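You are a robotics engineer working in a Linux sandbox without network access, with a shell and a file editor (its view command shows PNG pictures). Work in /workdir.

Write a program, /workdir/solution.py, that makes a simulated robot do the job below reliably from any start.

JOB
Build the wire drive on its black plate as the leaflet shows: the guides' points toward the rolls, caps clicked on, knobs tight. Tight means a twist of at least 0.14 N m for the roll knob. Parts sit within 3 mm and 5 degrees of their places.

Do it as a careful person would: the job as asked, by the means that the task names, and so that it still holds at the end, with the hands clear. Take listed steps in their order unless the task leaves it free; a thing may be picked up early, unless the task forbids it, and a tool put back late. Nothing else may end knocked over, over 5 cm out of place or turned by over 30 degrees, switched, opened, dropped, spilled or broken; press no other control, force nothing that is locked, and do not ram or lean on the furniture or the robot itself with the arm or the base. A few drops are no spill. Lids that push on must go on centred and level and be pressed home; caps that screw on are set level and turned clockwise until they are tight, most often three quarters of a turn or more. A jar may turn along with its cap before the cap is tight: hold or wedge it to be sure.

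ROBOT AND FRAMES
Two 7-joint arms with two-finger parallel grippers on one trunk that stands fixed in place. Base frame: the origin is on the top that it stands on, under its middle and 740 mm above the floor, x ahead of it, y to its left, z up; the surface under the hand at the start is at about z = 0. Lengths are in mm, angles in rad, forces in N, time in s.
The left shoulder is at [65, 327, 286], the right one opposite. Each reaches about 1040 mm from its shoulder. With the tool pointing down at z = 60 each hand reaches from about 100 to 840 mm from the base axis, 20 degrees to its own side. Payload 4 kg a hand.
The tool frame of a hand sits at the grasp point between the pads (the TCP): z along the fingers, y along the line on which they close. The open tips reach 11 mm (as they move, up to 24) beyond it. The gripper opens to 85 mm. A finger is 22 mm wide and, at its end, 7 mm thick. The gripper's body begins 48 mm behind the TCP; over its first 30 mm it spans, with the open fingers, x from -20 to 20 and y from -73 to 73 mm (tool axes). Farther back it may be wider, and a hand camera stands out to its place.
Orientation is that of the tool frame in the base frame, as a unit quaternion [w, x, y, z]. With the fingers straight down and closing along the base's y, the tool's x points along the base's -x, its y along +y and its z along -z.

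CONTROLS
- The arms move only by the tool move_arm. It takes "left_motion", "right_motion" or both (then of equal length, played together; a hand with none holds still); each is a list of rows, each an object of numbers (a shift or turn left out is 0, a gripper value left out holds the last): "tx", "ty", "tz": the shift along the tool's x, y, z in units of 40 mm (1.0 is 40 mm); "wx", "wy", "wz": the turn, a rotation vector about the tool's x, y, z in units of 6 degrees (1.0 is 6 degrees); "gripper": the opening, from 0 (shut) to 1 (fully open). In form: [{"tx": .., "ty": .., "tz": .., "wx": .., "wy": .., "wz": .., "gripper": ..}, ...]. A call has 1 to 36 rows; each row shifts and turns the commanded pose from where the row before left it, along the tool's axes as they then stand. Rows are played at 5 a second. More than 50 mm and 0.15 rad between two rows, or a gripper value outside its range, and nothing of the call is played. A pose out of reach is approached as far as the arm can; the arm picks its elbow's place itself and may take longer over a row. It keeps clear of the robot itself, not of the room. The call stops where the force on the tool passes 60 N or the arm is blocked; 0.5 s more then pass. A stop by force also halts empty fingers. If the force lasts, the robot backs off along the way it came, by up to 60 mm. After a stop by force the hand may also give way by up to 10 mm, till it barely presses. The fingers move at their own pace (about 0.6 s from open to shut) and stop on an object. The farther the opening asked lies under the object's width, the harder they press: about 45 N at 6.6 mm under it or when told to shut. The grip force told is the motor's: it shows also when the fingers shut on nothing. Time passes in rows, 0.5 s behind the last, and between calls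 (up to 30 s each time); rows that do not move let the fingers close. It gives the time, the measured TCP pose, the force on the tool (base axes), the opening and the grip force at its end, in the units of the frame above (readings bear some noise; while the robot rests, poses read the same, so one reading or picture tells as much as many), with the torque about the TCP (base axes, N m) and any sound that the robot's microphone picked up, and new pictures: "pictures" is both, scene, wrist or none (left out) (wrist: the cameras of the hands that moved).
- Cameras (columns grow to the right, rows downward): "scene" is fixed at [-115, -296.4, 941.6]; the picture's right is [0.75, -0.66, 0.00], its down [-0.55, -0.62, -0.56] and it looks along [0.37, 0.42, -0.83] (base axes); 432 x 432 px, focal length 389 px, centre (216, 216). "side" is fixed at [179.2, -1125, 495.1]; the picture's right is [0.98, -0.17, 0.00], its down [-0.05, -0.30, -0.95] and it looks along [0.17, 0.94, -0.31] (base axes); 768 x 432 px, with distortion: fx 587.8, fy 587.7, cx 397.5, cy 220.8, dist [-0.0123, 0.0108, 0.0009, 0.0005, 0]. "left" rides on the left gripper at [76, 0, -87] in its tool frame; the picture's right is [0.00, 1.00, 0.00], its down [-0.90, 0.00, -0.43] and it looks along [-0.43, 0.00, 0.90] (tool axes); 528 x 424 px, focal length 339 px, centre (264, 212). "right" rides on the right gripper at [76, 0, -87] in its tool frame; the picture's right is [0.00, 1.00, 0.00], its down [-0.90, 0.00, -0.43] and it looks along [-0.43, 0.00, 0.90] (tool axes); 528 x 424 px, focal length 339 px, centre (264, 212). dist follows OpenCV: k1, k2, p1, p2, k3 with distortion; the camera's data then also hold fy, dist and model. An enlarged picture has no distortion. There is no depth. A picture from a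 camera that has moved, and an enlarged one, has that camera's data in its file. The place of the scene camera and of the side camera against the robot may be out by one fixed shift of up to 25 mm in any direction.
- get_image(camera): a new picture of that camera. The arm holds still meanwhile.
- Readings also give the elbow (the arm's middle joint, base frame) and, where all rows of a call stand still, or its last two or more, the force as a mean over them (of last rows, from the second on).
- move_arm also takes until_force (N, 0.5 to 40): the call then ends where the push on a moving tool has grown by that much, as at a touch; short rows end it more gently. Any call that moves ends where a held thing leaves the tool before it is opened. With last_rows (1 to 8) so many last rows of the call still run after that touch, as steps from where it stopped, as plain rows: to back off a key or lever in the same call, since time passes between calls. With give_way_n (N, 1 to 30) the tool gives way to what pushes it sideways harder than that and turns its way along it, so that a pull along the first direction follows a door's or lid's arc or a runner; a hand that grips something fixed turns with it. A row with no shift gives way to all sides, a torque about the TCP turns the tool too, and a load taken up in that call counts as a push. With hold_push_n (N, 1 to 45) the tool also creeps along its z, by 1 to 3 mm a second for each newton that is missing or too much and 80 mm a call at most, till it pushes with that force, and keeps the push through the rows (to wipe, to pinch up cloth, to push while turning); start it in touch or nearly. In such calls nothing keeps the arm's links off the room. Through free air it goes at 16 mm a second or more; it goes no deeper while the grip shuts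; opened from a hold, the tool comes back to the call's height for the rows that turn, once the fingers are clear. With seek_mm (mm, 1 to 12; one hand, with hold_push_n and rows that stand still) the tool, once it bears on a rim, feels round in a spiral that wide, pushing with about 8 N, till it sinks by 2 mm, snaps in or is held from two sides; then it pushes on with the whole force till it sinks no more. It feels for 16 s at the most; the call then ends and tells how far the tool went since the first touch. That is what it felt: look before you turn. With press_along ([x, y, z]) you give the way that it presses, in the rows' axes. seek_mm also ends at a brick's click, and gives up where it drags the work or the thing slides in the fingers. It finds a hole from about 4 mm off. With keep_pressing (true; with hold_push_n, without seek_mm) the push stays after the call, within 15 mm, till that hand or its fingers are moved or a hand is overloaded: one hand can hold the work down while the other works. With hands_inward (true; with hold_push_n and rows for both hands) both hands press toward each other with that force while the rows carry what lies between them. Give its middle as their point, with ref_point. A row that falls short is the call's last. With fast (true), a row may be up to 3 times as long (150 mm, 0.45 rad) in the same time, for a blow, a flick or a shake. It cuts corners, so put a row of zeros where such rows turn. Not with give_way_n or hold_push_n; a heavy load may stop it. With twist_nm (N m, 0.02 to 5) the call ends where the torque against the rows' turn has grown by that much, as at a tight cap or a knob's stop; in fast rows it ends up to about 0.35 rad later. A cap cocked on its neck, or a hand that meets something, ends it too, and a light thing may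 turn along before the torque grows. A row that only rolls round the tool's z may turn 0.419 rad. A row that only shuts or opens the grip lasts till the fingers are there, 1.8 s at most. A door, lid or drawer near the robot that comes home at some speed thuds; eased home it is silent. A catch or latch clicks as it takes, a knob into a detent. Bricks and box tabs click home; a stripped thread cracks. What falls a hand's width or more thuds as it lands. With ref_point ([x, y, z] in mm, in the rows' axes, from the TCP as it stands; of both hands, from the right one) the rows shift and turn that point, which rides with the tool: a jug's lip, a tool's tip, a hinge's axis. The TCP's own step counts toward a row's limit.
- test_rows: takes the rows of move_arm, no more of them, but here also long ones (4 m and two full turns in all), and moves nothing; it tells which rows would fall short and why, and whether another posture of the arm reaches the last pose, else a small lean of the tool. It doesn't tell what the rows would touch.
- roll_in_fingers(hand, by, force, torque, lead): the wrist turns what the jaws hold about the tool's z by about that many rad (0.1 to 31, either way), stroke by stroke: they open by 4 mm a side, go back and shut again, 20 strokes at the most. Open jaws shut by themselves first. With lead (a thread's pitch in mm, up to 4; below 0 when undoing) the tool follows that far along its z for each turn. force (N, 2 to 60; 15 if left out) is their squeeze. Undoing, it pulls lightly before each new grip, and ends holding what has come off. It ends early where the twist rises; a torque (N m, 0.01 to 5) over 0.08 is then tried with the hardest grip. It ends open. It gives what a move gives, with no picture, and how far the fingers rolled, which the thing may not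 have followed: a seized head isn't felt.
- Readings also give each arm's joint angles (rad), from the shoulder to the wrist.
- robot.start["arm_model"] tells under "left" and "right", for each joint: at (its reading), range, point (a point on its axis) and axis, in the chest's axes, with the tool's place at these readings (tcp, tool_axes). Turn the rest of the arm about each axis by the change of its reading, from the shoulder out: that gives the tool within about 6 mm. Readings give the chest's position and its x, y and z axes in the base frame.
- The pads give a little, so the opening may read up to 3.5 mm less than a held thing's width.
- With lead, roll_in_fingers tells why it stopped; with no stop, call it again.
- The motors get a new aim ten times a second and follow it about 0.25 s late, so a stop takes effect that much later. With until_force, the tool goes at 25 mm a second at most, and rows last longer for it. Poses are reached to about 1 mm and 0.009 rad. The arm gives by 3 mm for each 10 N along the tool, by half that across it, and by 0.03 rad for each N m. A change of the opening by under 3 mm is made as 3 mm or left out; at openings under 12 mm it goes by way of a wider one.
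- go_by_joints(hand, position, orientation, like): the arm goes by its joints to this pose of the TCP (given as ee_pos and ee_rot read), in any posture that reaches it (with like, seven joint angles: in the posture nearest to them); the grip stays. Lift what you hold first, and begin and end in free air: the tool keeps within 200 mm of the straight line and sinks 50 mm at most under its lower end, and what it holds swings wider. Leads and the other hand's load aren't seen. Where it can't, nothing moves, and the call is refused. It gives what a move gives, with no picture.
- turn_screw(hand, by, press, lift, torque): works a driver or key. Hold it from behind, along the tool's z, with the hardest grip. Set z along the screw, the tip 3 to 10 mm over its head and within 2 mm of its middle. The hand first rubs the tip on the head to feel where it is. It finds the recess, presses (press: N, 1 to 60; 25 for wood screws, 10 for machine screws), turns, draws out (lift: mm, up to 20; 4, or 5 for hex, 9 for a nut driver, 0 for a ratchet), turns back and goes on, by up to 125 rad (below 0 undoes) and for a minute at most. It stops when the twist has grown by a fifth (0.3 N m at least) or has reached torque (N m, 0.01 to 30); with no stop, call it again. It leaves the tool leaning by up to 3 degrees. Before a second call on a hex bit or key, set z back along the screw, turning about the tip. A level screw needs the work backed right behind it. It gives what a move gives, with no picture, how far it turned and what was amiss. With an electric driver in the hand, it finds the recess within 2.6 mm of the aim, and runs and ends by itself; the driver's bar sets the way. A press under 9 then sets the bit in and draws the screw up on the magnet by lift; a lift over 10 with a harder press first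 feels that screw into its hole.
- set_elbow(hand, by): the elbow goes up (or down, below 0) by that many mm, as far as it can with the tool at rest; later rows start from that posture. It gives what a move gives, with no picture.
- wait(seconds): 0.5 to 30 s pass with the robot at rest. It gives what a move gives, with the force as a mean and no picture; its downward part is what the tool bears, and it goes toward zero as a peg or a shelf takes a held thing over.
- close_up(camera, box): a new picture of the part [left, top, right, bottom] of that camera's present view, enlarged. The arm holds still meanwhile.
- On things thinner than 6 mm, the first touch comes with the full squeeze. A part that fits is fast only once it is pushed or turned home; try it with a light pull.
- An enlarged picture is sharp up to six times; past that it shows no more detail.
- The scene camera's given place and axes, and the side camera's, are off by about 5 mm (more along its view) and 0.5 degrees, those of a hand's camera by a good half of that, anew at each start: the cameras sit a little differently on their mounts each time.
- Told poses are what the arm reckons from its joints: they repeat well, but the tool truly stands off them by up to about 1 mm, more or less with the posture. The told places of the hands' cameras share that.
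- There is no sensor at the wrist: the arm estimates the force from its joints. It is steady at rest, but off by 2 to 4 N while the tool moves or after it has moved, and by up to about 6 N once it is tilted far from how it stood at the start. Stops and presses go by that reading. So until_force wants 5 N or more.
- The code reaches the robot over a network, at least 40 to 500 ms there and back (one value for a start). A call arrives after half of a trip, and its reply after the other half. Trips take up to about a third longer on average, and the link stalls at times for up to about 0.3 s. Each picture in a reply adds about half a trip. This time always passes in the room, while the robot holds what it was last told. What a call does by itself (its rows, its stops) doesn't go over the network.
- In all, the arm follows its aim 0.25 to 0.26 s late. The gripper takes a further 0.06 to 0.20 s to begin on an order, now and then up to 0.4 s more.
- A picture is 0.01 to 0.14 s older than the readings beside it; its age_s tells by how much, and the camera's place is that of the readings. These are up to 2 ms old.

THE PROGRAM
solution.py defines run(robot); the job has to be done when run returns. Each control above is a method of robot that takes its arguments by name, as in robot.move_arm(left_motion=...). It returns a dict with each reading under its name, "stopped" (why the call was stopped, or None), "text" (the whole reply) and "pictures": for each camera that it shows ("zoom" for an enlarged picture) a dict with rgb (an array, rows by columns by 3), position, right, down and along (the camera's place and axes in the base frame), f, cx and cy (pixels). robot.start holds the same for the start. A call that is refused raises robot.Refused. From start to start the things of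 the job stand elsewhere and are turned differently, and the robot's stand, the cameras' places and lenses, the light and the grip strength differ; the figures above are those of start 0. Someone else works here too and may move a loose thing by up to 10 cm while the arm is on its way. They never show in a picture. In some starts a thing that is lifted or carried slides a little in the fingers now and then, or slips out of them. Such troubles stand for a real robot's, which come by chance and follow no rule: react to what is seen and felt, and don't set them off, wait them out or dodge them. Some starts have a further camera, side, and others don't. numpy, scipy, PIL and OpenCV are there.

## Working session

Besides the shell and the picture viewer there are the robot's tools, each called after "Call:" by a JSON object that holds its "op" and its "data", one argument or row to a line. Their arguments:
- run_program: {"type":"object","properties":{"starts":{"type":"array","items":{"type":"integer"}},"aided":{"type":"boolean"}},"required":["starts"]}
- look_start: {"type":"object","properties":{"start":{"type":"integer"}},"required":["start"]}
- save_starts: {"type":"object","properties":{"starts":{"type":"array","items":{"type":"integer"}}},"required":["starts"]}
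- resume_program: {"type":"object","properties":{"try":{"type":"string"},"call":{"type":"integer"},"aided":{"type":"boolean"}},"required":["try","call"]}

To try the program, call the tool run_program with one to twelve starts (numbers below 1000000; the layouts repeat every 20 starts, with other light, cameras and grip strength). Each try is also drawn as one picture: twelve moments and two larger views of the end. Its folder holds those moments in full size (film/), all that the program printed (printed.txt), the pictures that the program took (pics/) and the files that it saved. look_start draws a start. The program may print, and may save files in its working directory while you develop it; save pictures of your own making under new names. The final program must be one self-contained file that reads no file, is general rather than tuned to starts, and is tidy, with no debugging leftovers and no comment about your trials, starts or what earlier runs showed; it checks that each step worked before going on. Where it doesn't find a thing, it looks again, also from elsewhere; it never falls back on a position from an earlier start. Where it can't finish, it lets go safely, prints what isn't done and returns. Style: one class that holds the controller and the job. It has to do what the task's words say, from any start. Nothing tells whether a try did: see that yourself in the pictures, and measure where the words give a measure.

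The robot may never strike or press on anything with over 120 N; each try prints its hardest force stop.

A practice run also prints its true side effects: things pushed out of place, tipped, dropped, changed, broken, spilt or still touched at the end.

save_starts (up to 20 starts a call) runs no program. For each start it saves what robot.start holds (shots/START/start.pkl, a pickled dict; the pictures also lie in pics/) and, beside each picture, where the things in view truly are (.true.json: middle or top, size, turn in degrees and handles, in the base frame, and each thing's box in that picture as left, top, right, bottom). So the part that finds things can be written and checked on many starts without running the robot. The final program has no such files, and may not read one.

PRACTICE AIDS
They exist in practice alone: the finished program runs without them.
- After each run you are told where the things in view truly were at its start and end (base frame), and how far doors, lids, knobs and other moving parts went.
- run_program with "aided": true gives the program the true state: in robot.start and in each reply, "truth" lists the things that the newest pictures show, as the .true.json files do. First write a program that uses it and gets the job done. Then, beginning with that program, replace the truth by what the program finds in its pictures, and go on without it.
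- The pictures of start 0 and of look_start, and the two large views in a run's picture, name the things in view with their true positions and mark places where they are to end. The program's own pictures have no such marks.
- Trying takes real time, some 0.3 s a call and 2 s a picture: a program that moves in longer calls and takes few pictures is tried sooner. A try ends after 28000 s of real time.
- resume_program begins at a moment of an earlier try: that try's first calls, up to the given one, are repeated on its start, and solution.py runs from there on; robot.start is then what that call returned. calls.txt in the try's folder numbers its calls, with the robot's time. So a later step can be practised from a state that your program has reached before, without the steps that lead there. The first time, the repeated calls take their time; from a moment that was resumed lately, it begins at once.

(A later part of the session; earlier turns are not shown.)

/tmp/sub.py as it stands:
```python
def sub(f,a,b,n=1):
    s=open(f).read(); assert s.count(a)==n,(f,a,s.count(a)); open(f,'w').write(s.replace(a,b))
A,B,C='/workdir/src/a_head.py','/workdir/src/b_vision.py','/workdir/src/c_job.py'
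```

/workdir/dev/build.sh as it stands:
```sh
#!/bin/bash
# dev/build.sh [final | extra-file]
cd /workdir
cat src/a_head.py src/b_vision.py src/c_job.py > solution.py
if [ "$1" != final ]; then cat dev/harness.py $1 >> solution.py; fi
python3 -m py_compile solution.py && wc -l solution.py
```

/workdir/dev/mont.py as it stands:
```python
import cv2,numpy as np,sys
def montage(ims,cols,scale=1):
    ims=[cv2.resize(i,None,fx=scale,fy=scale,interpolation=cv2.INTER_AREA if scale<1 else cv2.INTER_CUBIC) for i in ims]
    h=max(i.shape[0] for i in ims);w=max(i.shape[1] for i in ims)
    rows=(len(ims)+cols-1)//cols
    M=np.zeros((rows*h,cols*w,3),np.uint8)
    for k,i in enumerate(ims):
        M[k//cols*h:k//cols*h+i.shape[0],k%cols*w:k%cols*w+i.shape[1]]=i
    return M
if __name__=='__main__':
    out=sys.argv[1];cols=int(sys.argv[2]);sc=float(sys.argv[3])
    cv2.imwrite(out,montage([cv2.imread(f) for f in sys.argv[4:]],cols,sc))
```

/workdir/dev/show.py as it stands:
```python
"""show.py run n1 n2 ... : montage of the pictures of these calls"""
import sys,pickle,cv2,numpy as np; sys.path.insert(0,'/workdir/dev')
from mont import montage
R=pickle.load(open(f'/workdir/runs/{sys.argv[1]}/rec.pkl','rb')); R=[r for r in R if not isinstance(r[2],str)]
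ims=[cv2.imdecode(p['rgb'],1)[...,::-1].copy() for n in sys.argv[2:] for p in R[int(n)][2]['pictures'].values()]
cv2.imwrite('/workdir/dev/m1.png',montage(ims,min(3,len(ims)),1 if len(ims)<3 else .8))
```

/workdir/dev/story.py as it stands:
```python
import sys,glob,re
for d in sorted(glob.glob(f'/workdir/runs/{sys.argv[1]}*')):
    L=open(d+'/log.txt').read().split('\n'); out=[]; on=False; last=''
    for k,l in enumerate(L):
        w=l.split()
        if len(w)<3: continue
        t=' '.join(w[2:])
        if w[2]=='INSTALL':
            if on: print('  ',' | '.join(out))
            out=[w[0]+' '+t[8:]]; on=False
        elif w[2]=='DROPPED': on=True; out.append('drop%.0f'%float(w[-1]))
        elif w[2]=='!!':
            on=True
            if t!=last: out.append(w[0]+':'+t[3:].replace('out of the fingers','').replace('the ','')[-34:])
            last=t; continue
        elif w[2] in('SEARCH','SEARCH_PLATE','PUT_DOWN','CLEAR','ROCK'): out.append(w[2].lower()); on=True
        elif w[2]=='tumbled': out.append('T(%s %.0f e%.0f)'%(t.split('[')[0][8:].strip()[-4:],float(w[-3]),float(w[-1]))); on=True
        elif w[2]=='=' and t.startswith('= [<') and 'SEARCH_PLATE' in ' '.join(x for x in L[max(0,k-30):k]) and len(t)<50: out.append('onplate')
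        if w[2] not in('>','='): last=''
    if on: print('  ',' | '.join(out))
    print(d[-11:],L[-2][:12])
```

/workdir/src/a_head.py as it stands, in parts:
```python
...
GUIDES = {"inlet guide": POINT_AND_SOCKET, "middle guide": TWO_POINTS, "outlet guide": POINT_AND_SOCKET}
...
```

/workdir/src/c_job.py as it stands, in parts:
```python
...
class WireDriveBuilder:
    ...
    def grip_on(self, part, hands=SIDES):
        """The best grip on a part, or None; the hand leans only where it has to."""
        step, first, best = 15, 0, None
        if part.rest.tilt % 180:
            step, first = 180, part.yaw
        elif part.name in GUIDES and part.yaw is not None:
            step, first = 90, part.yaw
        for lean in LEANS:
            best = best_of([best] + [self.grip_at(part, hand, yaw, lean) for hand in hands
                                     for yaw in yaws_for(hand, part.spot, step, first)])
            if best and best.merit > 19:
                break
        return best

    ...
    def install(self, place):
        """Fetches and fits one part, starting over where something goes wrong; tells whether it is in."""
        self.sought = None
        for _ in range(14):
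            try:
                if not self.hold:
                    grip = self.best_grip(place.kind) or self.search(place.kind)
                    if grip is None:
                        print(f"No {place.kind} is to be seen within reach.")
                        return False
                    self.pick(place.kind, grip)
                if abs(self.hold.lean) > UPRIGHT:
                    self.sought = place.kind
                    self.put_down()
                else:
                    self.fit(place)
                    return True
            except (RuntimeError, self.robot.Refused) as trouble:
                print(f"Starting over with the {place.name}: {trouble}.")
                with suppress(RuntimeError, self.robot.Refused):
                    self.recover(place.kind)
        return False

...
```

Call:
{"op": "run_program", "data": {
  "starts": [7,10,11,4,2,9,14,19],
  "aided": true
}}

```text
start 7: the program ran to its end; ended at 456 s after 229 calls; force stops 0; side effects: none; picture: runs/034_start7/film.png
truly, at the start (base frame, mm): drive gear middle [303.0, 230.0, 12.0], turned -67.0 degrees; roll gear middle [218.0, 206.0, 12.0], turned -78.0 degrees; grooved feed roll middle [373.0, -114.0, 7.0], turned 24.0 degrees; roll gear middle [424.0, 345.0, 12.0], turned 19.0 degrees; grooved feed roll middle [283.0, -93.0, 7.0], turned 156.0 degrees; roll gear middle [190.0, 422.0, 12.0], turned 141.0 degrees; plain feed roll middle [114.0, 38.0, 7.0], turned 1.0 degrees; roll gear middle [248.0, 334.0, 12.0], turned 133.0 degrees; plain feed roll middle [385.0, -283.0, 7.0], turned 98.0 degrees; inlet wire guide middle [141.0, 155.0, 21.0], turned -71.0 degrees; middle wire guide middle [183.0, 348.0, 21.0], turned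 -90.0 degrees; outlet wire guide middle [408.0, 72.0, 21.0], turned 74.0 degrees; roll knob middle [169.0, -135.0, 14.0], turned 50.0 degrees; roll knob middle [88.0, -56.0, 14.0], turned -128.0 degrees; axle cap middle [284.0, -158.0, 8.0], turned -168.0 degrees; axle cap middle [346.0, -402.0, 8.0], turned 55.0 degrees
truly, at the end (base frame, mm): drive gear middle [303.0, 230.0, 12.0], turned -67.0 degrees; roll gear middle [218.0, 206.0, 12.0], turned -78.0 degrees; grooved feed roll middle [373.0, -114.0, 7.0], turned 24.0 degrees; roll gear middle [424.0, 345.0, 12.0], turned 19.0 degrees; grooved feed roll middle [283.0, -93.0, 7.0], turned 156.0 degrees; roll gear middle [190.0, 422.0, 12.0], turned 141.0 degrees; plain feed roll middle [114.0, 38.0, 7.0], turned 1.0 degrees; roll gear middle [248.0, 334.0, 12.0], turned 133.0 degrees; plain feed roll middle [385.0, -283.0, 7.0], turned 98.0 degrees; inlet wire guide middle [294.0, 113.0, 71.0], turned -90.0 degrees; middle wire guide middle [294.0, 40.0, 71.0], turned -90.0 degrees; outlet wire guide middle [294.0, -33.0, 71.0], turned 90.0 degrees; roll knob middle [169.0, -135.0, 14.0], turned 50.0 degrees; roll knob middle [88.0, -56.0, 14.0], turned -128.0 degrees; axle cap middle [284.0, -158.0, 8.0], turned -168.0 degrees; axle cap middle [346.0, -402.0, 8.0], turned 55.0 degrees
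inlet guide True
middle guide True
outlet guide True
calls 227 t 456.1 cpu 51 troubles []

start 10: the program ran to its end; ended at 408 s after 202 calls; force stops 0; side effects: none; picture: runs/034_start10/film.png
truly, at the start (base frame, mm): drive gear middle [343.0, 213.0, 12.0], turned -113.0 degrees; roll gear middle [171.0, 84.0, 12.0], turned -29.0 degrees; grooved feed roll middle [145.0, 7.0, 7.0], turned -77.0 degrees; roll gear middle [421.0, 283.0, 12.0], turned 176.0 degrees; grooved feed roll middle [233.0, -432.0, 7.0], turned 98.0 degrees; roll gear middle [422.0, 82.0, 12.0], turned -84.0 degrees; plain feed roll middle [153.0, -117.0, 7.0], turned -102.0 degrees; roll gear middle [265.0, 149.0, 12.0], turned -48.0 degrees; plain feed roll middle [52.0, -110.0, 7.0], turned -159.0 degrees; inlet wire guide middle [288.0, 285.0, 21.0], turned 141.0 degrees; middle wire guide middle [233.0, 367.0, 21.0], turned -31.0 degrees; outlet wire guide middle [161.0, 170.0, 21.0], turned -172.0 degrees; roll knob middle [408.0, -459.0, 14.0], turned 65.0 degrees; roll knob middle [204.0, 8.0, 14.0], turned 87.0 degrees; axle cap middle [251.0, -178.0, 8.0], turned 68.0 degrees; axle cap middle [164.0, -189.0, 8.0], turned -5.0 degrees
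truly, at the end (base frame, mm): drive gear middle [343.0, 213.0, 12.0], turned -113.0 degrees; roll gear middle [171.0, 84.0, 12.0], turned -29.0 degrees; grooved feed roll middle [145.0, 7.0, 7.0], turned -77.0 degrees; roll gear middle [421.0, 283.0, 12.0], turned 176.0 degrees; grooved feed roll middle [233.0, -432.0, 7.0], turned 98.0 degrees; roll gear middle [422.0, 82.0, 12.0], turned -84.0 degrees; plain feed roll middle [153.0, -117.0, 7.0], turned -102.0 degrees; roll gear middle [265.0, 149.0, 12.0], turned -48.0 degrees; plain feed roll middle [52.0, -110.0, 7.0], turned -159.0 degrees; inlet wire guide middle [344.0, 63.0, 71.0], turned -90.0 degrees; middle wire guide middle [344.0, -10.0, 71.0], turned -90.0 degrees; outlet wire guide middle [344.0, -83.0, 71.0], turned 90.0 degrees; roll knob middle [408.0, -459.0, 14.0], turned 65.0 degrees; roll knob middle [204.0, 8.0, 14.0], turned 87.0 degrees; axle cap middle [251.0, -178.0, 8.0], turned 68.0 degrees; axle cap middle [164.0, -189.0, 8.0], turned -5.0 degrees
inlet guide True
middle guide True
outlet guide True
calls 201 t 407.5 cpu 44 troubles []

start 11: the program ran to its end; ended at 431 s after 217 calls; force stops 0; side effects: none; picture: runs/034_start11/film.png
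truly, at the start (base frame, mm): drive gear middle [459.0, 327.0, 12.0], turned -76.0 degrees; roll gear middle [490.0, 34.0, 12.0], turned 16.0 degrees; grooved feed roll middle [306.0, -175.0, 7.0], turned 8.0 degrees; roll gear middle [475.0, 436.0, 12.0], turned -79.0 degrees; grooved feed roll middle [514.0, -242.0, 7.0], turned 21.0 degrees; roll gear middle [361.0, 377.0, 12.0], turned 72.0 degrees; plain feed roll middle [386.0, -219.0, 7.0], turned 81.0 degrees; roll gear middle [362.0, 158.0, 12.0], turned 43.0 degrees; plain feed roll middle [283.0, -368.0, 7.0], turned 134.0 degrees; inlet wire guide middle [207.0, 241.0, 21.0], turned 136.0 degrees; middle wire guide middle [223.0, 83.0, 21.0], turned -139.0 degrees; outlet wire guide middle [91.0, 198.0, 21.0], turned -28.0 degrees; roll knob middle [506.0, -331.0, 14.0], turned -46.0 degrees; roll knob middle [442.0, -223.0, 14.0], turned 3.0 degrees; axle cap middle [382.0, -420.0, 8.0], turned 170.0 degrees; axle cap middle [451.0, -381.0, 8.0], turned -36.0 degrees
truly, at the end (base frame, mm): drive gear middle [459.0, 327.0, 12.0], turned -76.0 degrees; roll gear middle [490.0, 34.0, 12.0], turned 16.0 degrees; grooved feed roll middle [306.0, -175.0, 7.0], turned 8.0 degrees; roll gear middle [475.0, 436.0, 12.0], turned -79.0 degrees; grooved feed roll middle [514.0, -242.0, 7.0], turned 21.0 degrees; roll gear middle [361.0, 377.0, 12.0], turned 72.0 degrees; plain feed roll middle [386.0, -219.0, 7.0], turned 81.0 degrees; roll gear middle [362.0, 158.0, 12.0], turned 43.0 degrees; plain feed roll middle [283.0, -368.0, 7.0], turned 134.0 degrees; inlet wire guide middle [394.0, 63.0, 71.0], turned -89.0 degrees; middle wire guide middle [394.0, -10.0, 71.0], turned 90.0 degrees; outlet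 wire guide middle [394.0, -83.0, 71.0], turned 90.0 degrees; roll knob middle [506.0, -331.0, 14.0], turned -46.0 degrees; roll knob middle [442.0, -223.0, 14.0], turned 3.0 degrees; axle cap middle [382.0, -420.0, 8.0], turned 170.0 degrees; axle cap middle [451.0, -381.0, 8.0], turned -36.0 degrees
inlet guide True
middle guide True
outlet guide True
calls 217 t 430.9 cpu 60 troubles []

start 4: the program ran to its end; ended at 527 s after 248 calls; force stops 0; side effects: none; picture: runs/034_start4/film.png
truly, at the start (base frame, mm): drive gear middle [310.0, 277.0, 12.0], turned -169.0 degrees; roll gear middle [257.0, -164.0, 12.0], turned 165.0 degrees; grooved feed roll middle [207.0, -246.0, 7.0], turned -31.0 degrees; roll gear middle [266.0, 109.0, 12.0], turned -73.0 degrees; grooved feed roll middle [409.0, -163.0, 7.0], turned -16.0 degrees; roll gear middle [249.0, 42.0, 12.0], turned 160.0 degrees; plain feed roll middle [514.0, -339.0, 7.0], turned -150.0 degrees; roll gear middle [154.0, 302.0, 12.0], turned 78.0 degrees; plain feed roll middle [392.0, -308.0, 7.0], turned -176.0 degrees; inlet wire guide middle [327.0, 142.0, 21.0], turned 60.0 degrees; middle wire guide middle [392.0, 130.0, 21.0], turned 32.0 degrees; outlet wire guide middle [466.0, 33.0, 21.0], turned 96.0 degrees; roll knob middle [276.0, -241.0, 14.0], turned -45.0 degrees; roll knob middle [494.0, -66.0, 14.0], turned -138.0 degrees; axle cap middle [258.0, -344.0, 8.0], turned -97.0 degrees; axle cap middle [449.0, -249.0, 8.0], turned -158.0 degrees
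truly, at the end (base frame, mm): drive gear middle [310.0, 277.0, 12.0], turned -169.0 degrees; roll gear middle [257.0, -164.0, 12.0], turned 165.0 degrees; grooved feed roll middle [207.0, -246.0, 7.0], turned -31.0 degrees; roll gear middle [266.0, 109.0, 12.0], turned -73.0 degrees; grooved feed roll middle [409.0, -163.0, 7.0], turned -16.0 degrees; roll gear middle [249.0, 42.0, 12.0], turned 160.0 degrees; plain feed roll middle [514.0, -339.0, 7.0], turned -150.0 degrees; roll gear middle [154.0, 302.0, 12.0], turned 78.0 degrees; plain feed roll middle [392.0, -308.0, 7.0], turned -176.0 degrees; inlet wire guide middle [394.0, 63.0, 71.0], turned -90.0 degrees; middle wire guide middle [394.0, -10.0, 71.0], turned 90.0 degrees; outlet wire guide middle [394.0, -83.0, 71.0], turned 90.0 degrees; roll knob middle [276.0, -241.0, 14.0], turned -45.0 degrees; roll knob middle [494.0, -66.0, 14.0], turned -138.0 degrees; axle cap middle [258.0, -344.0, 8.0], turned -97.0 degrees; axle cap middle [449.0, -249.0, 8.0], turned -158.0 degrees
inlet guide True
middle guide True
outlet guide True
calls 248 t 526.9 cpu 63 troubles []

start 2: the program ran to its end; ended at 494 s after 241 calls; force stops 0; side effects: none; picture: runs/034_start2/film.png
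truly, at the start (base frame, mm): drive gear middle [502.0, 17.0, 12.0], turned -125.0 degrees; roll gear middle [166.0, -52.0, 12.0], turned 129.0 degrees; grooved feed roll middle [284.0, -251.0, 7.0], turned -17.0 degrees; roll gear middle [360.0, 258.0, 12.0], turned 102.0 degrees; grooved feed roll middle [204.0, -322.0, 7.0], turned 21.0 degrees; roll gear middle [330.0, 162.0, 12.0], turned -95.0 degrees; plain feed roll middle [514.0, -134.0, 7.0], turned -179.0 degrees; roll gear middle [510.0, 110.0, 12.0], turned 133.0 degrees; plain feed roll middle [515.0, -389.0, 7.0], turned -53.0 degrees; inlet wire guide middle [562.0, 312.0, 21.0], turned -78.0 degrees; middle wire guide middle [430.0, 93.0, 21.0], turned -171.0 degrees; outlet wire guide middle [282.0, -13.0, 21.0], turned -154.0 degrees; roll knob middle [253.0, -74.0, 14.0], turned -142.0 degrees; roll knob middle [268.0, -318.0, 14.0], turned 89.0 degrees; axle cap middle [220.0, -174.0, 8.0], turned -23.0 degrees; axle cap middle [249.0, -388.0, 8.0], turned 108.0 degrees
truly, at the end (base frame, mm): drive gear middle [502.0, 17.0, 12.0], turned -125.0 degrees; roll gear middle [166.0, -52.0, 12.0], turned 129.0 degrees; grooved feed roll middle [284.0, -251.0, 7.0], turned -17.0 degrees; roll gear middle [360.0, 258.0, 12.0], turned 102.0 degrees; grooved feed roll middle [204.0, -322.0, 7.0], turned 21.0 degrees; roll gear middle [330.0, 162.0, 12.0], turned -95.0 degrees; plain feed roll middle [514.0, -134.0, 7.0], turned -179.0 degrees; roll gear middle [510.0, 110.0, 12.0], turned 133.0 degrees; plain feed roll middle [515.0, -389.0, 7.0], turned -53.0 degrees; inlet wire guide middle [394.0, -37.0, 71.0], turned -90.0 degrees; middle wire guide middle [394.0, -110.0, 71.0], turned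 90.0 degrees; outlet wire guide middle [394.0, -183.0, 71.0], turned 90.0 degrees; roll knob middle [253.0, -74.0, 14.0], turned -142.0 degrees; roll knob middle [268.0, -318.0, 14.0], turned 89.0 degrees; axle cap middle [220.0, -174.0, 8.0], turned -23.0 degrees; axle cap middle [249.0, -388.0, 8.0], turned 108.0 degrees
inlet guide True
middle guide True
outlet guide True
calls 241 t 493.8 cpu 79 troubles []

start 9: the program ran to its end; ended at 497 s after 231 calls; force stops 0; side effects: none; picture: runs/034_start9/film.png
truly, at the start (base frame, mm): drive gear middle [298.0, 284.0, 12.0], turned 66.0 degrees; roll gear middle [266.0, -218.0, 12.0], turned 151.0 degrees; grooved feed roll middle [292.0, -300.0, 7.0], turned -98.0 degrees; roll gear middle [227.0, 255.0, 12.0], turned 4.0 degrees; grooved feed roll middle [516.0, -34.0, 7.0], turned 113.0 degrees; roll gear middle [622.0, 301.0, 12.0], turned -140.0 degrees; plain feed roll middle [232.0, -47.0, 7.0], turned -147.0 degrees; roll gear middle [275.0, 75.0, 12.0], turned 38.0 degrees; plain feed roll middle [513.0, -384.0, 7.0], turned -77.0 degrees; inlet wire guide middle [211.0, 110.0, 21.0], turned 122.0 degrees; middle wire guide middle [466.0, 342.0, 21.0], turned -174.0 degrees; outlet wire guide middle [148.0, 345.0, 21.0], turned -90.0 degrees; roll knob middle [379.0, -223.0, 14.0], turned -165.0 degrees; roll knob middle [312.0, -137.0, 14.0], turned 55.0 degrees; axle cap middle [205.0, -386.0, 8.0], turned 129.0 degrees; axle cap middle [455.0, -245.0, 8.0], turned -106.0 degrees
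truly, at the end (base frame, mm): drive gear middle [298.0, 284.0, 12.0], turned 66.0 degrees; roll gear middle [266.0, -218.0, 12.0], turned 151.0 degrees; grooved feed roll middle [292.0, -300.0, 7.0], turned -98.0 degrees; roll gear middle [227.0, 255.0, 12.0], turned 4.0 degrees; grooved feed roll middle [516.0, -34.0, 7.0], turned 113.0 degrees; roll gear middle [622.0, 301.0, 12.0], turned -140.0 degrees; plain feed roll middle [159.0, -48.0, 7.0], turned -132.0 degrees; roll gear middle [275.0, 75.0, 12.0], turned 38.0 degrees; plain feed roll middle [513.0, -384.0, 7.0], turned -77.0 degrees; inlet wire guide middle [394.0, 63.0, 71.0], turned -90.0 degrees; middle wire guide middle [394.0, -10.0, 71.0], turned 90.0 degrees; outlet wire guide middle [394.0, -83.0, 71.0], turned 89.0 degrees; roll knob middle [379.0, -223.0, 14.0], turned -165.0 degrees; roll knob middle [312.0, -137.0, 14.0], turned 55.0 degrees; axle cap middle [205.0, -386.0, 8.0], turned 129.0 degrees; axle cap middle [455.0, -245.0, 8.0], turned -106.0 degrees
inlet guide True
middle guide True
outlet guide True
calls 231 t 497.0 cpu 57 troubles []

start 14: the program ran to its end; ended at 491 s after 221 calls; force stops 0; side effects: none; picture: runs/034_start14/film.png
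truly, at the start (base frame, mm): drive gear middle [342.0, 186.0, 12.0], turned 32.0 degrees; roll gear middle [242.0, 59.0, 12.0], turned -133.0 degrees; grooved feed roll middle [116.0, -230.0, 7.0], turned 51.0 degrees; roll gear middle [107.0, 7.0, 12.0], turned 72.0 degrees; grooved feed roll middle [147.0, -146.0, 7.0], turned 112.0 degrees; roll gear middle [206.0, 245.0, 12.0], turned 98.0 degrees; plain feed roll middle [355.0, -401.0, 7.0], turned 62.0 degrees; roll gear middle [338.0, 94.0, 12.0], turned 164.0 degrees; plain feed roll middle [283.0, -370.0, 7.0], turned 151.0 degrees; inlet wire guide middle [374.0, 324.0, 21.0], turned 131.0 degrees; middle wire guide middle [27.0, 106.0, 21.0], turned -33.0 degrees; outlet wire guide middle [255.0, 160.0, 21.0], turned 84.0 degrees; roll knob middle [251.0, -254.0, 14.0], turned -129.0 degrees; roll knob middle [183.0, -236.0, 14.0], turned 28.0 degrees; axle cap middle [469.0, -401.0, 8.0], turned 134.0 degrees; axle cap middle [302.0, -254.0, 8.0], turned -179.0 degrees
truly, at the end (base frame, mm): drive gear middle [342.0, 186.0, 12.0], turned 32.0 degrees; roll gear middle [242.0, 59.0, 12.0], turned -133.0 degrees; grooved feed roll middle [116.0, -230.0, 7.0], turned 51.0 degrees; roll gear middle [107.0, 7.0, 12.0], turned 72.0 degrees; grooved feed roll middle [147.0, -146.0, 7.0], turned 112.0 degrees; roll gear middle [206.0, 245.0, 12.0], turned 98.0 degrees; plain feed roll middle [355.0, -401.0, 7.0], turned 62.0 degrees; roll gear middle [338.0, 94.0, 12.0], turned 164.0 degrees; plain feed roll middle [283.0, -370.0, 7.0], turned 151.0 degrees; inlet wire guide middle [294.0, -37.0, 71.0], turned -90.0 degrees; middle wire guide middle [294.0, -110.0, 71.0], turned -90.0 degrees; outlet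 wire guide middle [294.0, -183.0, 71.0], turned 90.0 degrees; roll knob middle [251.0, -254.0, 14.0], turned -129.0 degrees; roll knob middle [183.0, -236.0, 14.0], turned 28.0 degrees; axle cap middle [469.0, -401.0, 8.0], turned 134.0 degrees; axle cap middle [302.0, -254.0, 8.0], turned -179.0 degrees
inlet guide True
middle guide True
outlet guide True
calls 221 t 490.7 cpu 58 troubles []

start 19: the program ran to its end; ended at 773 s after 318 calls; force stops 0; side effects: none; picture: runs/034_start19/film.png
truly, at the start (base frame, mm): drive gear middle [376.0, 247.0, 12.0], turned -107.0 degrees; roll gear middle [221.0, 244.0, 12.0], turned -43.0 degrees; grooved feed roll middle [155.0, -129.0, 7.0], turned -33.0 degrees; roll gear middle [253.0, 80.0, 12.0], turned -80.0 degrees; grooved feed roll middle [242.0, -539.0, 7.0], turned 40.0 degrees; roll gear middle [338.0, 63.0, 12.0], turned 85.0 degrees; plain feed roll middle [224.0, -323.0, 7.0], turned 118.0 degrees; roll gear middle [124.0, 89.0, 12.0], turned 40.0 degrees; plain feed roll middle [81.0, -82.0, 7.0], turned 124.0 degrees; inlet wire guide middle [133.0, 11.0, 21.0], turned -5.0 degrees; middle wire guide middle [270.0, 129.0, 21.0], turned 5.0 degrees; outlet wire guide middle [99.0, 188.0, 21.0], turned 80.0 degrees; roll knob middle [153.0, -387.0, 14.0], turned -43.0 degrees; roll knob middle [478.0, -416.0, 14.0], turned -38.0 degrees; axle cap middle [104.0, -204.0, 8.0], turned 25.0 degrees; axle cap middle [302.0, -409.0, 8.0], turned -2.0 degrees
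truly, at the end (base frame, mm): drive gear middle [376.0, 247.0, 12.0], turned -107.0 degrees; roll gear middle [221.0, 244.0, 12.0], turned -43.0 degrees; grooved feed roll middle [155.0, -129.0, 7.0], turned -33.0 degrees; roll gear middle [253.0, 80.0, 12.0], turned -80.0 degrees; grooved feed roll middle [242.0, -539.0, 7.0], turned 40.0 degrees; roll gear middle [338.0, 63.0, 12.0], turned 85.0 degrees; plain feed roll middle [224.0, -323.0, 7.0], turned 118.0 degrees; roll gear middle [124.0, 89.0, 12.0], turned 40.0 degrees; plain feed roll middle [81.0, -82.0, 7.0], turned 124.0 degrees; inlet wire guide middle [380.0, -275.0, 20.0], turned 90.0 degrees; middle wire guide middle [294.0, -110.0, 71.0], turned -90.0 degrees; outlet wire guide middle [294.0, -183.0, 71.0], turned 90.0 degrees; roll knob middle [153.0, -387.0, 14.0], turned -43.0 degrees; roll knob middle [478.0, -416.0, 14.0], turned -38.0 degrees; axle cap middle [104.0, -204.0, 8.0], turned 25.0 degrees; axle cap middle [302.0, -409.0, 8.0], turned -2.0 degrees
inlet guide False
middle guide True
outlet guide True
calls 317 t 773.0 cpu 152 troubles []
```

```bash
cd /workdir; python3 dev/story.py 034 | cut -c1-600; sed -n '/INSTALL inlet/,/INSTALL middle/p' runs/034_start19/log.txt | grep -v '> \|fit_edges\|TRAVEL' | cut -c1-150 | head -70
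```

```text
   51 inlet guide | drop0 | 61:inlet guide slipped 
   83 middle guide | drop0 | 92:middle guide slipped  | put_down
   134 outlet guide | drop0 | 146:outlet guide slipped  | 157:fingers missed outlet guide | put_down
034_start10  201  407.5 
   51 inlet guide | drop0 | 62:inlet guide slipped  | put_down | 75:inlet guide slipped  | put_down
   114 middle guide | drop0 | 128:middle guide slipped  | put_down | put_down
   182 outlet guide | drop0 | 193:outlet guide slipped 
034_start11  217  430.9 
   51 inlet guide | drop0 | 64:inlet guide slipped  | search_plate | search | put_down
   117 middle guide | drop0 | 130:middle guide slipped  | put_down
   171 outlet guide | drop0 | 181:outlet guide slipped  | put_down
034_start14  221  490.7 
   51 inlet guide | drop0 | 61:inlet guide slipped  | 76:fingers missed inlet guide | 86:there is no room round inlet guide | 96:there is no room round inlet guide | 105:there is no room round inlet guide | 114:there is no room round inlet guide | 120:there is no room round inlet guide | 129:there is no room round inlet guide | 138:there is no room round inlet guide | 147:there is no room round inlet guide | put_down | 176:fingers missed inlet guide | 187:fingers missed inlet guide | put_down | 205:d can't get there with inlet guide | put_down
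   214 middle guide | drop0 | 225:middle guide slipped  | put_down
   263 outlet guide | drop0 | 275:outlet guide slipped  | put_down
034_start19  317  773.0 
   51 inlet guide | drop0 | 64:inlet guide slipped 
   86 middle guide | drop0 | 95:middle guide slipped  | put_down | 118:ddle guide isn't where it was seen | search_plate | put_down
   168 outlet guide | drop0 | 181:outlet guide slipped  | put_down | put_down
/034_start2  241  493.8 
   51 inlet guide | drop0 | 62:inlet guide slipped 
   83 middle guide | drop0 | 94:middle guide slipped  | put_down | 116: can't get there with middle guide | put_down | 122: can't get there with middle guide | put_down
   153 outlet guide | drop0 | 164:outlet guide slipped  | put_down | 190:fingers missed outlet guide | put_down | put_down
/034_start4  248  526.9 
   51 inlet guide | drop0 | 62:inlet guide slipped  | put_down | 77:d can't get there with inlet guide | put_down | put_down
   126 middle guide | drop0 | 136:middle guide slipped  | put_down
   174 outlet guide | drop0 | 184:outlet guide slipped  | put_down
/034_start7  227  456.1 
   51 inlet guide | drop0 | 62:inlet guide slipped  | put_down
   101 middle guide | drop0 | 114:middle guide slipped  | put_down
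   154 outlet guide | drop0 | 166:outlet guide slipped  | search_plate | search | put_down
/034_start9  231  497.0 
  51   97.8 INSTALL inlet guide
  51   97.8   PICK inlet guide G(27.5,<inlet guide [128.8  13.7]>,right,P(128.8,13.7,50.9,y-210.0,l0.0),16,26)
  53  103.3     INSPECT <inlet guide [128.8  13.7]>
  55  103.3       = [True <inlet guide [130.6  10.8]>]
  55  103.3     GRASP G(28.2,<inlet guide [130.6  10.8]>,right,P(130.6,10.8,50.9,y-185.4,l0.0),16,26)
  59  113.9       = H(inlet guide,[ 0.29 -0.   51.3 ],l-0.2,t540.0,w16.0)
  60  115.5     DROPPED inlet guide 0.00
  61  116.9     !! the inlet guide slipped out of the fingers
  61  116.9   RECOVER inlet guide
  62  118.4     LOOK_ROUND
  64  123.2   PICK inlet guide G(26.2,<inlet guide [188.6   0.4]>,right,P(188.6,0.4,50.9,y-45.0,l0.0),16,26)
  66  127.5     INSPECT <inlet guide [188.6   0.4]>
  68  127.5       = [True <inlet guide [182.7 -14.7] T90/90>]
  68  127.5     GRASP G(-35.6,<inlet guide [182.7 -14.7] T90/90>,left,P(198.1,14.1,26.5,y61.9,l46.0),18,23)
  76  160.8       !! the fingers missed the inlet guide
  76  160.8     !! the fingers missed the inlet guide
  76  160.8   RECOVER inlet guide
  77  162.2     LOOK_ROUND
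  80  166.8   PICK inlet guide G(25.6,<inlet guide [183.4 -14.3]>,right,P(183.4,-14.3,50.9,y0.0,l0.0),16,26)
  84  182.7     INSPECT <inlet guide [183.4 -14.3]>
  86  182.7       = [True <inlet guide [182.4 -15. ] T90/90>]
  86  182.7     !! there is no room round the inlet guide
  86  182.7   RECOVER inlet guide
  87  193.9     LOOK_ROUND
  89  196.0   PICK inlet guide G(28.0,<inlet guide [182.4 -15. ]>,left,P(182.4,-15.0,50.9,y0.0,l0.0),16,26)
  94  213.1     INSPECT <inlet guide [182.4 -15. ]>
  96  213.1       = [True <inlet guide [182.1 -15.1] T90/90>]
  96  213.1     !! there is no room round the inlet guide
  96  213.1   RECOVER inlet guide
  97  223.8     LOOK_ROUND
  99  225.8   PICK inlet guide G(26.7,<inlet guide [182.1 -15.1]>,right,P(182.1,-15.1,50.9,y-195.0,l0.0),16,26)
 103  243.0     INSPECT <inlet guide [182.1 -15.1]>
 105  243.0       = [True <inlet guide [182.  -15.1] T90/90>]
 105  243.0     !! there is no room round the inlet guide
 105  243.0   RECOVER inlet guide
 106  254.5     LOOK_ROUND
 108  257.0   PICK inlet guide G(26.8,<inlet guide [182.  -15.1]>,left,P(182.0,-15.1,50.9,y165.0,l0.0),16,26)
 112  274.6     INSPECT <inlet guide [182.  -15.1]>
 114  274.6       = [True <inlet guide [182.1 -15.1] T90/90>]
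 114  274.6     !! there is no room round the inlet guide
 114  274.6   RECOVER inlet guide
 115  285.1     LOOK_ROUND
 117  287.6   PICK inlet guide G(24.0,<inlet guide [182.1 -15.1]>,left,P(182.1,-15.1,50.9,y210.0,l0.0),16,26)
 118  290.1     INSPECT <inlet guide [182.1 -15.1]>
 120  290.1       = [True <inlet guide [182.4 -14.5] T90/90>]
 120  290.1     !! there is no room round the inlet guide
 120  290.1   RECOVER inlet guide
 121  300.9     LOOK_ROUND
 123  303.0   PICK inlet guide G(22.9,<inlet guide [182.4 -14.5]>,right,P(182.4,-14.5,50.9,y-150.0,l0.0),16,26)
 127  322.7     INSPECT <inlet guide [182.4 -14.5]>
 129  322.7       = [True <inlet guide [182.  -15.1] T90/90>]
 129  322.7     !! there is no room round the inlet guide
 129  322.7   RECOVER inlet guide
 130  333.1     LOOK_ROUND
 132  335.2   PICK inlet guide G(14.8,<inlet guide [182.  -15.1]>,left,P(186.3,-15.1,53.3,y0.0,l22.0),16,26)
 136  352.3     INSPECT <inlet guide [182.  -15.1]>
 138  352.3       = [True <inlet guide [182.2 -15.3] T90/90>]
 138  352.3     !! there is no room round the inlet guide
 138  352.3   RECOVER inlet guide
 139  363.2     LOOK_ROUND
 141  364.7   PICK inlet guide G(14.4,<inlet guide [182.2 -15.3]>,right,P(186.6,-15.3,53.3,y0.0,l22.0),16,26)
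 145  379.7     INSPECT <inlet guide [182.2 -15.3]>
 147  379.7       = [True <inlet guide [182.4 -14.9] T90/270>]
 147  379.7     !! there is no room round the inlet guide
 147  379.7   RECOVER inlet guide
 148  390.1     LOOK_ROUND
 150  391.6   PICK inlet guide G(11.9,<inlet guide [182.4 -14.9]>,right,P(182.4,-14.9,50.9,y-45.0,l0.0),16,26)
 151  395.1     INSPECT <inlet guide [182.4 -14.9]>
 153  395.1       = [True <inlet guide [182.3 -14.7] T90/90>]
 153  395.1     GRASP G(-2.6,<inlet guide [182.3 -14.7] T90/90>,left,P(168.1,-40.8,27.6,y61.4,l-38.0),18,23)
```

```bash
cd /workdir; awk '$1>=68 && $1<=77' runs/034_start19/log.txt | grep -v fit_edges | cut -c1-230; echo ...; awk '$1>=153 && $1<=214' runs/034_start19/log.txt | grep -v 'fit_edges\|get_image\|close_up' | cut -c1-210; python3 dev/show.py 034_start19 67 68 79 85 
```

```text
  68  127.5       > close_up
  68  127.5       = [True <inlet guide [182.7 -14.7] T90/90>]
  68  127.5     GRASP G(-35.6,<inlet guide [182.7 -14.7] T90/90>,left,P(198.1,14.1,26.5,y61.9,l46.0),18,23)
  69  139.1       > move r 8  [188.7 -0.1 345.6] F [-1.5 2.5 -0.1] w 26.0 j 0.4 0.2 -0.9 1.6 0.2 1.4 1.0 
  70  143.5       > go_b r 0  [249.8 -540.2 344.8] F [-2.7 3.2 0.3] w 26.0 j -0.9 -0.1 -0.0 1.8 -0.0 1.4 0.9 
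  71  145.0       > move l 1  [250.0 540.1 344.3] F [1.4 -1.1 -0.1] w 22.8 j -0.9 -0.1 -0.1 1.8 -0.0 1.4 0.8 
  71  145.0       TRAVEL P(198.1,14.1,96.5,y61.9,l46.0)
  72  150.3         > go_b l 0  [197.8 14.4 345.5] F [-0.6 0.3 1.8] w 22.8 j 0.6 -0.0 0.1 2.1 -0.8 1.3 1.9 
  73  152.8         > move l 9  [199.1 13.2 95.8] F [-0.4 0.3 1.7] w 22.8 j 0.5 0.6 0.0 2.4 -1.5 0.8 3.0 
  74  158.7       > move l 4 {'until_force': 12} [197.6 13.4 61.1] F [-2.9 0.6 2.6] w 22.4 j -0.2 1.1 -1.0 2.4 -0.7 -0.0 2.4 {'stopped': 'stopped in row 2 (left hand): the force on the tool changed by as much'}
  75  159.5       > move l 1  [198.1 13.2 60.9] F [-2.9 1.7 2.4] w 22.4 j -0.2 1.1 -1.0 2.4 -0.7 -0.0 2.4 
  76  160.8       > move l 3  [198.4 13.7 96.3] F [0.0 1.4 1.2] w 22.8 j -0.2 0.9 -1.0 2.4 -0.7 0.1 2.3 
  76  160.8       !! the fingers missed the inlet guide
  76  160.8     !! the fingers missed the inlet guide
  76  160.8   RECOVER inlet guide
  77  162.2     > move l 4  [198.0 13.6 165.1] F [-1.2 1.6 0.7] w 22.8 j -0.3 0.6 -1.0 2.4 -0.8 0.4 2.2 
  77  162.2     LOOK_ROUND
  77  162.2       TRAVEL P(213.1,39.5,229.0,y60.0,l25.0)
...
 153  395.1       = [True <inlet guide [182.3 -14.7] T90/90>]
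 153  395.1     GRASP G(-2.6,<inlet guide [182.3 -14.7] T90/90>,left,P(168.1,-40.8,27.6,y61.4,l-38.0),18,23)
 154  406.7       > move r 8  [182.9 -14.0 344.6] F [-1.3 1.3 -1.2] w 26.0 j 1.2 0.1 0.0 1.7 0.0 1.4 1.2 
 155  413.2       > go_b r 0  [250.2 -540.0 345.1] F [-1.6 2.4 -0.3] w 26.0 j -0.9 -0.1 -0.0 1.8 -0.0 1.4 0.8 
 155  413.2       TRAVEL P(168.1,-40.8,97.6,y61.4,l-38.0)
 156  420.3         > go_b l 0  [167.8 -41.0 344.7] F [3.0 -1.1 -1.0] w 26.0 j 1.5 0.6 0.0 1.2 0.3 2.0 0.6 
 157  422.8         > move l 9  [167.9 -40.1 97.6] F [1.5 0.0 -1.2] w 26.0 j 1.6 0.8 0.0 1.5 0.3 1.4 0.4 
 158  426.6       > move l 4 {'until_force': 12} [167.5 -39.7 27.4] F [0.7 -1.1 -0.2] w 26.0 j 1.6 1.0 0.0 1.5 0.3 1.2 0.3 
 159  427.7       > move l 1  [167.6 -40.1 27.7] F [1.0 -0.8 0.3] w 18.0 j 1.6 1.0 0.0 1.5 0.3 1.3 0.4 
 160  429.1       > move l 4  [167.9 -40.8 97.5] F [0.4 0.0 -0.9] w 18.0 j 1.6 0.9 0.0 1.5 0.3 1.4 0.4 
 160  429.1       = H(inlet guide,[-27.52  -0.    46.59],l51.9,t270.0,w18.0)
 160  429.1     = H(inlet guide,[-27.52  -0.    46.59],l51.9,t270.0,w18.0)
 160  429.1   PUT_DOWN
 160  429.1     TRAVEL P(369.8,157.1,120.4,y60.0,l51.9)
 161  436.2       > move l 32  [370.0 156.4 118.9] F [-1.7 -0.6 1.4] w 18.0 j -0.5 0.9 -0.6 1.9 -0.4 1.0 2.4 
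 162  436.2     MEASURE_HOLD view
 163  436.2       = H(inlet guide,[-27.05  -0.2   46.61],l51.9,t270.0,w18.0)
 163  436.2     TRAVEL P(369.8,177.4,120.1,y60.0,l51.9)
 164  438.9       > set_ l 0 {'by': 200} [370.0 156.6 118.9] F [-0.3 1.5 1.9] w 18.0 j -0.1 0.8 -0.0 1.9 -0.7 1.2 2.7 {'left hand out of reach, approached as far as the arm can': 'row 1'}
 165  440.2       > move l 3  [370.1 178.1 120.6] F [-1.0 0.0 1.1] w 18.0 j -0.2 0.8 -0.0 1.9 -0.7 1.2 2.7 
 166  441.6     > move l 4  [369.2 177.2 74.5] F [-1.8 -0.1 0.9] w 18.0 j -0.2 0.9 -0.0 1.9 -0.7 1.2 2.8 
 167  443.7     > move l 3 {'until_force': 6} [369.9 177.6 49.5] F [-0.9 1.7 2.2] w 18.0 j -0.2 0.9 -0.0 1.9 -0.7 1.1 2.8 {'stopped': 'stopped in row 1 (left hand): the force on the tool changed by as much'}
 168  444.8     > move l 1  [369.8 177.6 49.4] F [-1.0 1.5 1.5] w 26.0 j -0.2 0.9 -0.0 1.9 -0.7 1.1 2.8 
 169  446.3     > move l 4  [369.4 176.9 119.9] F [-1.4 1.0 2.2] w 26.0 j -0.2 0.8 -0.0 1.9 -0.7 1.2 2.7 
 169  446.3   PICK inlet guide G(29.3,<inlet guide [360. 160.]>,left,P(360.0,160.0,50.9,y60.0,l0.0),16,26)
 169  446.3     TRAVEL P(360.0,160.0,120.9,y60.0,l0.0)
 170  449.2       > move l 11  [360.2 159.8 120.9] F [1.2 -0.2 -0.5] w 26.0 j 0.8 0.4 0.3 2.1 -0.2 0.7 1.8 
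 170  449.2     INSPECT <inlet guide [360. 160.]>
 172  449.2       = [True <inlet guide [360.1 159.5] T180/0>]
 172  449.2     GRASP G(-54.8,<inlet guide [360.1 159.5] T180/0>,left,P(353.3,147.6,27.5,y60.1,l-46.0),18,28)
 172  449.2       TRAVEL P(353.3,147.6,97.5,y60.1,l-46.0)
 173  461.2         > move l 10  [353.4 147.9 97.5] F [1.1 -1.2 -2.0] w 26.0 j 1.6 0.9 0.8 2.0 0.2 0.9 1.0 
 174  464.1       > move l 4 {'until_force': 12} [353.6 147.8 50.6] F [1.3 -0.1 -0.8] w 26.0 j 1.6 1.0 0.7 2.0 0.2 0.8 0.9 {'stopped': 'stopped in row 2 (left hand): the force on the tool changed by as much'}
 175  465.0       > move l 1  [353.6 147.7 50.6] F [1.3 -0.1 -0.8] w 28.8 j 1.6 1.0 0.7 2.0 0.2 0.8 0.9 
 176  466.5       > move l 4  [352.5 147.7 98.2] F [1.5 -0.5 -2.9] w 28.8 j 1.6 0.9 0.8 2.0 0.2 0.9 1.0 
 176  466.5       !! the fingers missed the inlet guide
 176  466.5     !! the fingers missed the inlet guide
 176  466.5   RECOVER inlet guide
 177  467.9     > move l 4  [352.0 148.1 164.1] F [1.1 -0.3 -2.2] w 28.8 j 1.7 0.7 0.8 2.0 0.3 1.0 1.0 
 177  467.9     LOOK_ROUND
 177  467.9       TRAVEL P(367.1,174.0,229.0,y60.0,l25.0)
 178  470.1         > set_ l 0 {'by': 200} [352.3 147.7 164.6] F [1.4 -0.5 -1.4] w 28.8 j 1.2 0.6 0.2 1.9 0.6 1.2 0.6 {'left hand out of reach, approached as far as the arm can': 'row 1'}
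 179  473.6         > move l 14  [368.1 173.9 229.5] F [0.6 0.0 1.5] w 28.8 j -0.1 0.3 -0.2 1.9 -0.4 1.2 2.1 
 180  473.6   PICK inlet guide G(28.9,<inlet guide [362.5 164.7]>,left,P(362.5,164.7,50.9,y60.0,l0.0),16,26)
 180  473.6     TRAVEL P(362.5,164.7,120.9,y60.0,l0.0)
 181  476.1       > move l 7  [361.8 164.8 120.4] F [1.0 -1.6 0.3] w 28.8 j 0.4 0.4 -0.1 2.1 0.1 0.7 1.5 
 181  476.1     INSPECT <inlet guide [362.5 164.7]>
 183  476.1       = [True <inlet guide [361.4 164.1] T180/0>]
 183  476.1     GRASP G(-55.7,<inlet guide [361.4 164.1] T180/0>,left,P(366.7,176.7,27.5,y247.3,l-46.0),18,28)
 183  476.1       TRAVEL P(366.7,176.7,97.5,y247.3,l-46.0)
 184  491.3         > move l 29  [366.7 177.4 98.1] F [-0.9 1.2 2.0] w 28.8 j 0.2 0.8 0.5 2.0 -1.0 1.3 -0.2 
 185  494.3       > move l 4 {'until_force': 12} [367.2 176.3 52.3] F [0.5 0.6 0.5] w 26.4 j 0.2 0.9 0.5 2.1 -1.1 1.2 -0.1 {'stopped': 'stopped in row 2 (left hand): the force on the tool changed by as much'}
 186  495.2       > move l 1  [366.4 176.6 52.5] F [0.1 1.3 0.8] w 26.4 j 0.2 0.9 0.5 2.1 -1.1 1.2 -0.1 
 187  496.8       > move l 4  [366.6 176.8 97.9] F [-1.5 0.5 -0.4] w 26.4 j 0.2 0.8 0.5 2.0 -1.0 1.3 -0.2 
 187  496.8       !! the fingers missed the inlet guide
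 187  496.8     !! the fingers missed the inlet guide
 187  496.8   RECOVER inlet guide
 188  498.2     > move l 4  [366.6 176.4 164.5] F [-0.6 0.1 1.8] w 26.4 j 0.2 0.6 0.5 2.0 -0.9 1.4 -0.3 
 188  498.2     LOOK_ROUND
 188  498.2       TRAVEL P(351.5,150.5,229.0,y240.0,l25.0)
 189  501.7         > move l 14  [351.9 150.3 229.1] F [1.2 -0.9 -0.6] w 26.4 j 1.7 0.4 1.1 1.9 0.1 1.1 -1.7 
 190  501.7   PICK inlet guide G(28.9,<inlet guide [355.7 165.3]>,left,P(355.7,165.3,50.9,y240.0,l0.0),16,26)
 190  501.7     TRAVEL P(355.7,165.3,120.9,y240.0,l0.0)
 191  503.8       > set_ l 0 {'by': 200} [351.9 150.4 229.0] F [1.3 -1.6 -1.0] w 26.4 j 1.5 0.3 0.7 1.9 0.2 1.1 -1.9 {'left hand out of reach, approached as far as the arm can': 'row 1'}
 192  505.9       > move l 7  [355.7 165.5 120.6] F [0.6 -1.7 1.3] w 26.4 j 0.9 0.4 0.5 2.1 -0.3 0.7 -1.2 
 192  505.9     INSPECT <inlet guide [355.7 165.3]>
 194  505.9       = [True <inlet guide [356.3 166.1] T180/0>]
 194  505.9     GRASP G(-62.6,<inlet guide [356.3 166.1] T180/0>,right,P(346.5,170.7,28.6,y-25.2,l-38.0),16,26)
 195  517.6       > move l 8  [354.2 165.1 345.4] F [1.4 -0.5 -0.8] w 26.4 j 1.0 0.1 0.5 1.7 -0.0 1.4 -1.5 
 196  525.2       > go_b l 0  [249.7 540.3 345.2] F [0.7 -0.3 0.8] w 26.4 j -0.9 -0.1 -0.1 1.8 -0.0 1.4 0.8 
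 196  525.2       TRAVEL P(346.5,170.7,98.6,y-25.2,l-38.0)
 197  532.0         > go_b r 0  [346.7 170.8 344.9] F [-2.6 3.1 -1.4] w 26.0 j 1.5 0.7 0.3 0.9 0.4 1.6 1.5 
 198  534.5         > move r 9  [346.7 171.4 98.6] F [-3.4 2.8 -0.9] w 26.0 j 1.5 1.0 0.3 1.3 0.4 1.1 1.1 
 199  538.3       > move r 4 {'until_force': 12} [346.9 170.2 28.3] F [-3.0 3.6 0.4] w 26.0 j 1.5 1.1 0.3 1.3 0.4 1.0 1.1 
 200  539.4       > move r 1  [346.6 170.5 28.7] F [-3.1 4.2 0.1] w 16.0 j 1.5 1.1 0.3 1.3 0.4 1.0 1.1 
 201  540.9       > move r 4  [347.1 170.9 98.6] F [-2.7 2.7 0.0] w 16.0 j 1.5 1.0 0.3 1.3 0.4 1.1 1.2 
 201  540.9       = H(inlet guide,[-16.58   0.    -3.92],l142.0,t360.0,w16.0)
 201  540.9     = H(inlet guide,[-16.58   0.    -3.92],l142.0,t360.0,w16.0)
 201  540.9   PUT_DOWN
 201  540.9     TRAVEL P(289.4,200.0,109.0,y-180.0,l70.0)
 202  544.4       > move r 36  [156.3 190.5 251.4] F [-2.7 2.4 -0.1] w 16.0 j 1.6 0.7 0.3 1.1 -0.1 1.6 0.7 {'right hand out of reach, approached as far as the arm can': 'row 14 (row 14: the arm would meet the o
 203  546.1       > move r 5  [168.8 174.1 345.6] F [-1.4 3.5 1.4] w 16.0 j 1.5 0.6 0.3 0.8 -0.0 1.8 0.7 
 203  546.1       REFUSED go_by_joints it found no way there; nothing moved
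 204  547.4       > move r 22  [126.4 216.5 316.4] F [-0.3 3.5 -0.8] w 16.0 j 1.6 0.6 0.3 1.0 -0.2 1.6 0.5 {'right hand out of reach, approached as far as the arm can': 'row 3 (row 3: the arm would meet the oth
 205  549.6       > move r 28  [135.3 273.6 304.8] F [-0.4 3.2 0.6] w 16.0 j 1.7 0.5 0.4 1.2 -0.2 1.1 0.0 {'right hand out of reach, approached as far as the arm can': 'row 7 (row 7: the arm would meet the othe
 205  549.6     !! the hand can't get there with the inlet guide
 205  549.6   RECOVER inlet guide
 206  551.0     > move r 4  [193.9 229.4 305.5] F [-1.6 1.7 -0.5] w 16.0 j 1.6 0.5 0.4 1.4 -0.2 1.1 0.2 
 206  551.0     PUT_DOWN
 206  551.0       TRAVEL P(380.0,-290.6,109.0,y-90.0,l70.0)
 207  558.8         > move r 35  [380.2 -290.7 109.9] F [-1.7 3.5 1.4] w 16.0 j -0.6 1.0 0.0 2.0 -0.9 1.4 3.0 
 208  558.8       MEASURE_HOLD view
 209  558.8         = H(inlet guide,[-17.51   0.48  -4.18],l141.6,t360.0,w16.0)
 209  558.8       TRAVEL P(379.5,-310.0,109.7,y-90.0,l70.0)
 210  560.8         > move r 3  [378.8 -310.9 109.7] F [-0.9 3.4 0.9] w 16.0 j -0.7 1.0 -0.0 1.9 -0.8 1.4 3.0 
 211  562.2       > move r 4  [380.0 -309.1 64.8] F [-1.7 3.5 1.7] w 16.0 j -0.8 1.1 -0.1 1.9 -0.8 1.2 2.9 
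 212  564.7       > move r 3 {'until_force': 6} [380.3 -310.9 30.5] F [-2.2 4.7 3.1] w 16.0 j -0.9 1.2 -0.3 1.9 -0.7 1.1 2.9 {'stopped': 'stopped in row 2 (right hand): the force on the tool changed by as muc'}
 213  565.7       > move r 1  [380.3 -310.8 30.4] F [-2.5 4.8 0.7] w 24.0 j -0.9 1.2 -0.3 1.9 -0.7 1.1 2.9 
 214  567.1       > move r 4  [379.4 -309.8 109.8] F [-0.7 5.3 2.0] w 24.0 j -1.0 1.0 -0.4 1.9 -0.6 1.2 2.7 
 214  567.1 INSTALL middle guide
 214  567.1   PICK middle guide G(28.6,<middle guide [271.8 129.2]>,right,P(271.8,129.2,51.0,y-90.0,l0.0),12,22)
 214  567.1     TRAVEL P(271.8,129.2,121.0,y-90.0,l0.0)
```

View /workdir/dev/m1.png

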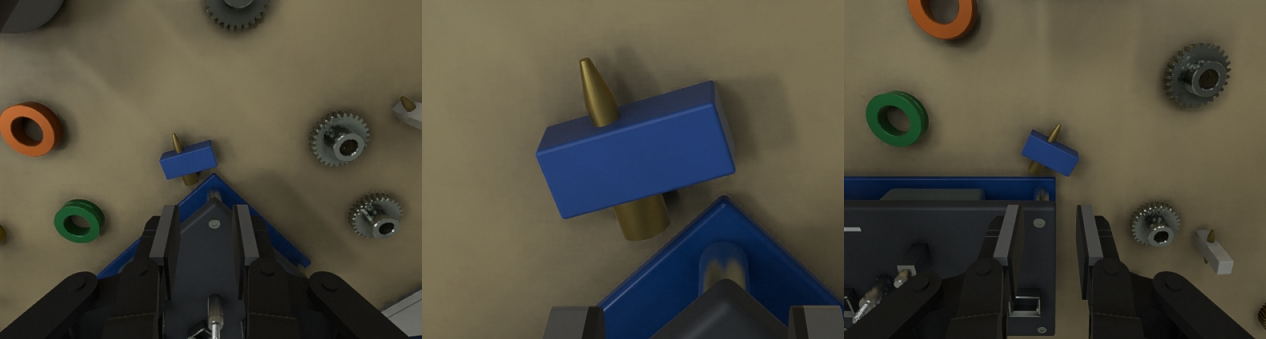

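```bash
cd /workdir; cat > /tmp/p3.py <<'EOF'
exec(open('/tmp/sub.py').read())
sub(C,'''        if part.rest.tilt % 180:
            step, first = 180, part.yaw
        elif part.name in GUIDES and part.yaw is not None:
            step, first = 90, part.yaw
''','''        if part.name in GUIDES and part.yaw is not None:
            step, first = 180 if part.rest.tilt else 90, part.yaw
        elif part.rest.tilt % 180:
            step, first = 180, part.yaw
''')
sub(C,'for _ in range(14):','for _ in range(20):')
EOF
python3 /tmp/p3.py; dev/build.sh
```

```text
1662 solution.py
```

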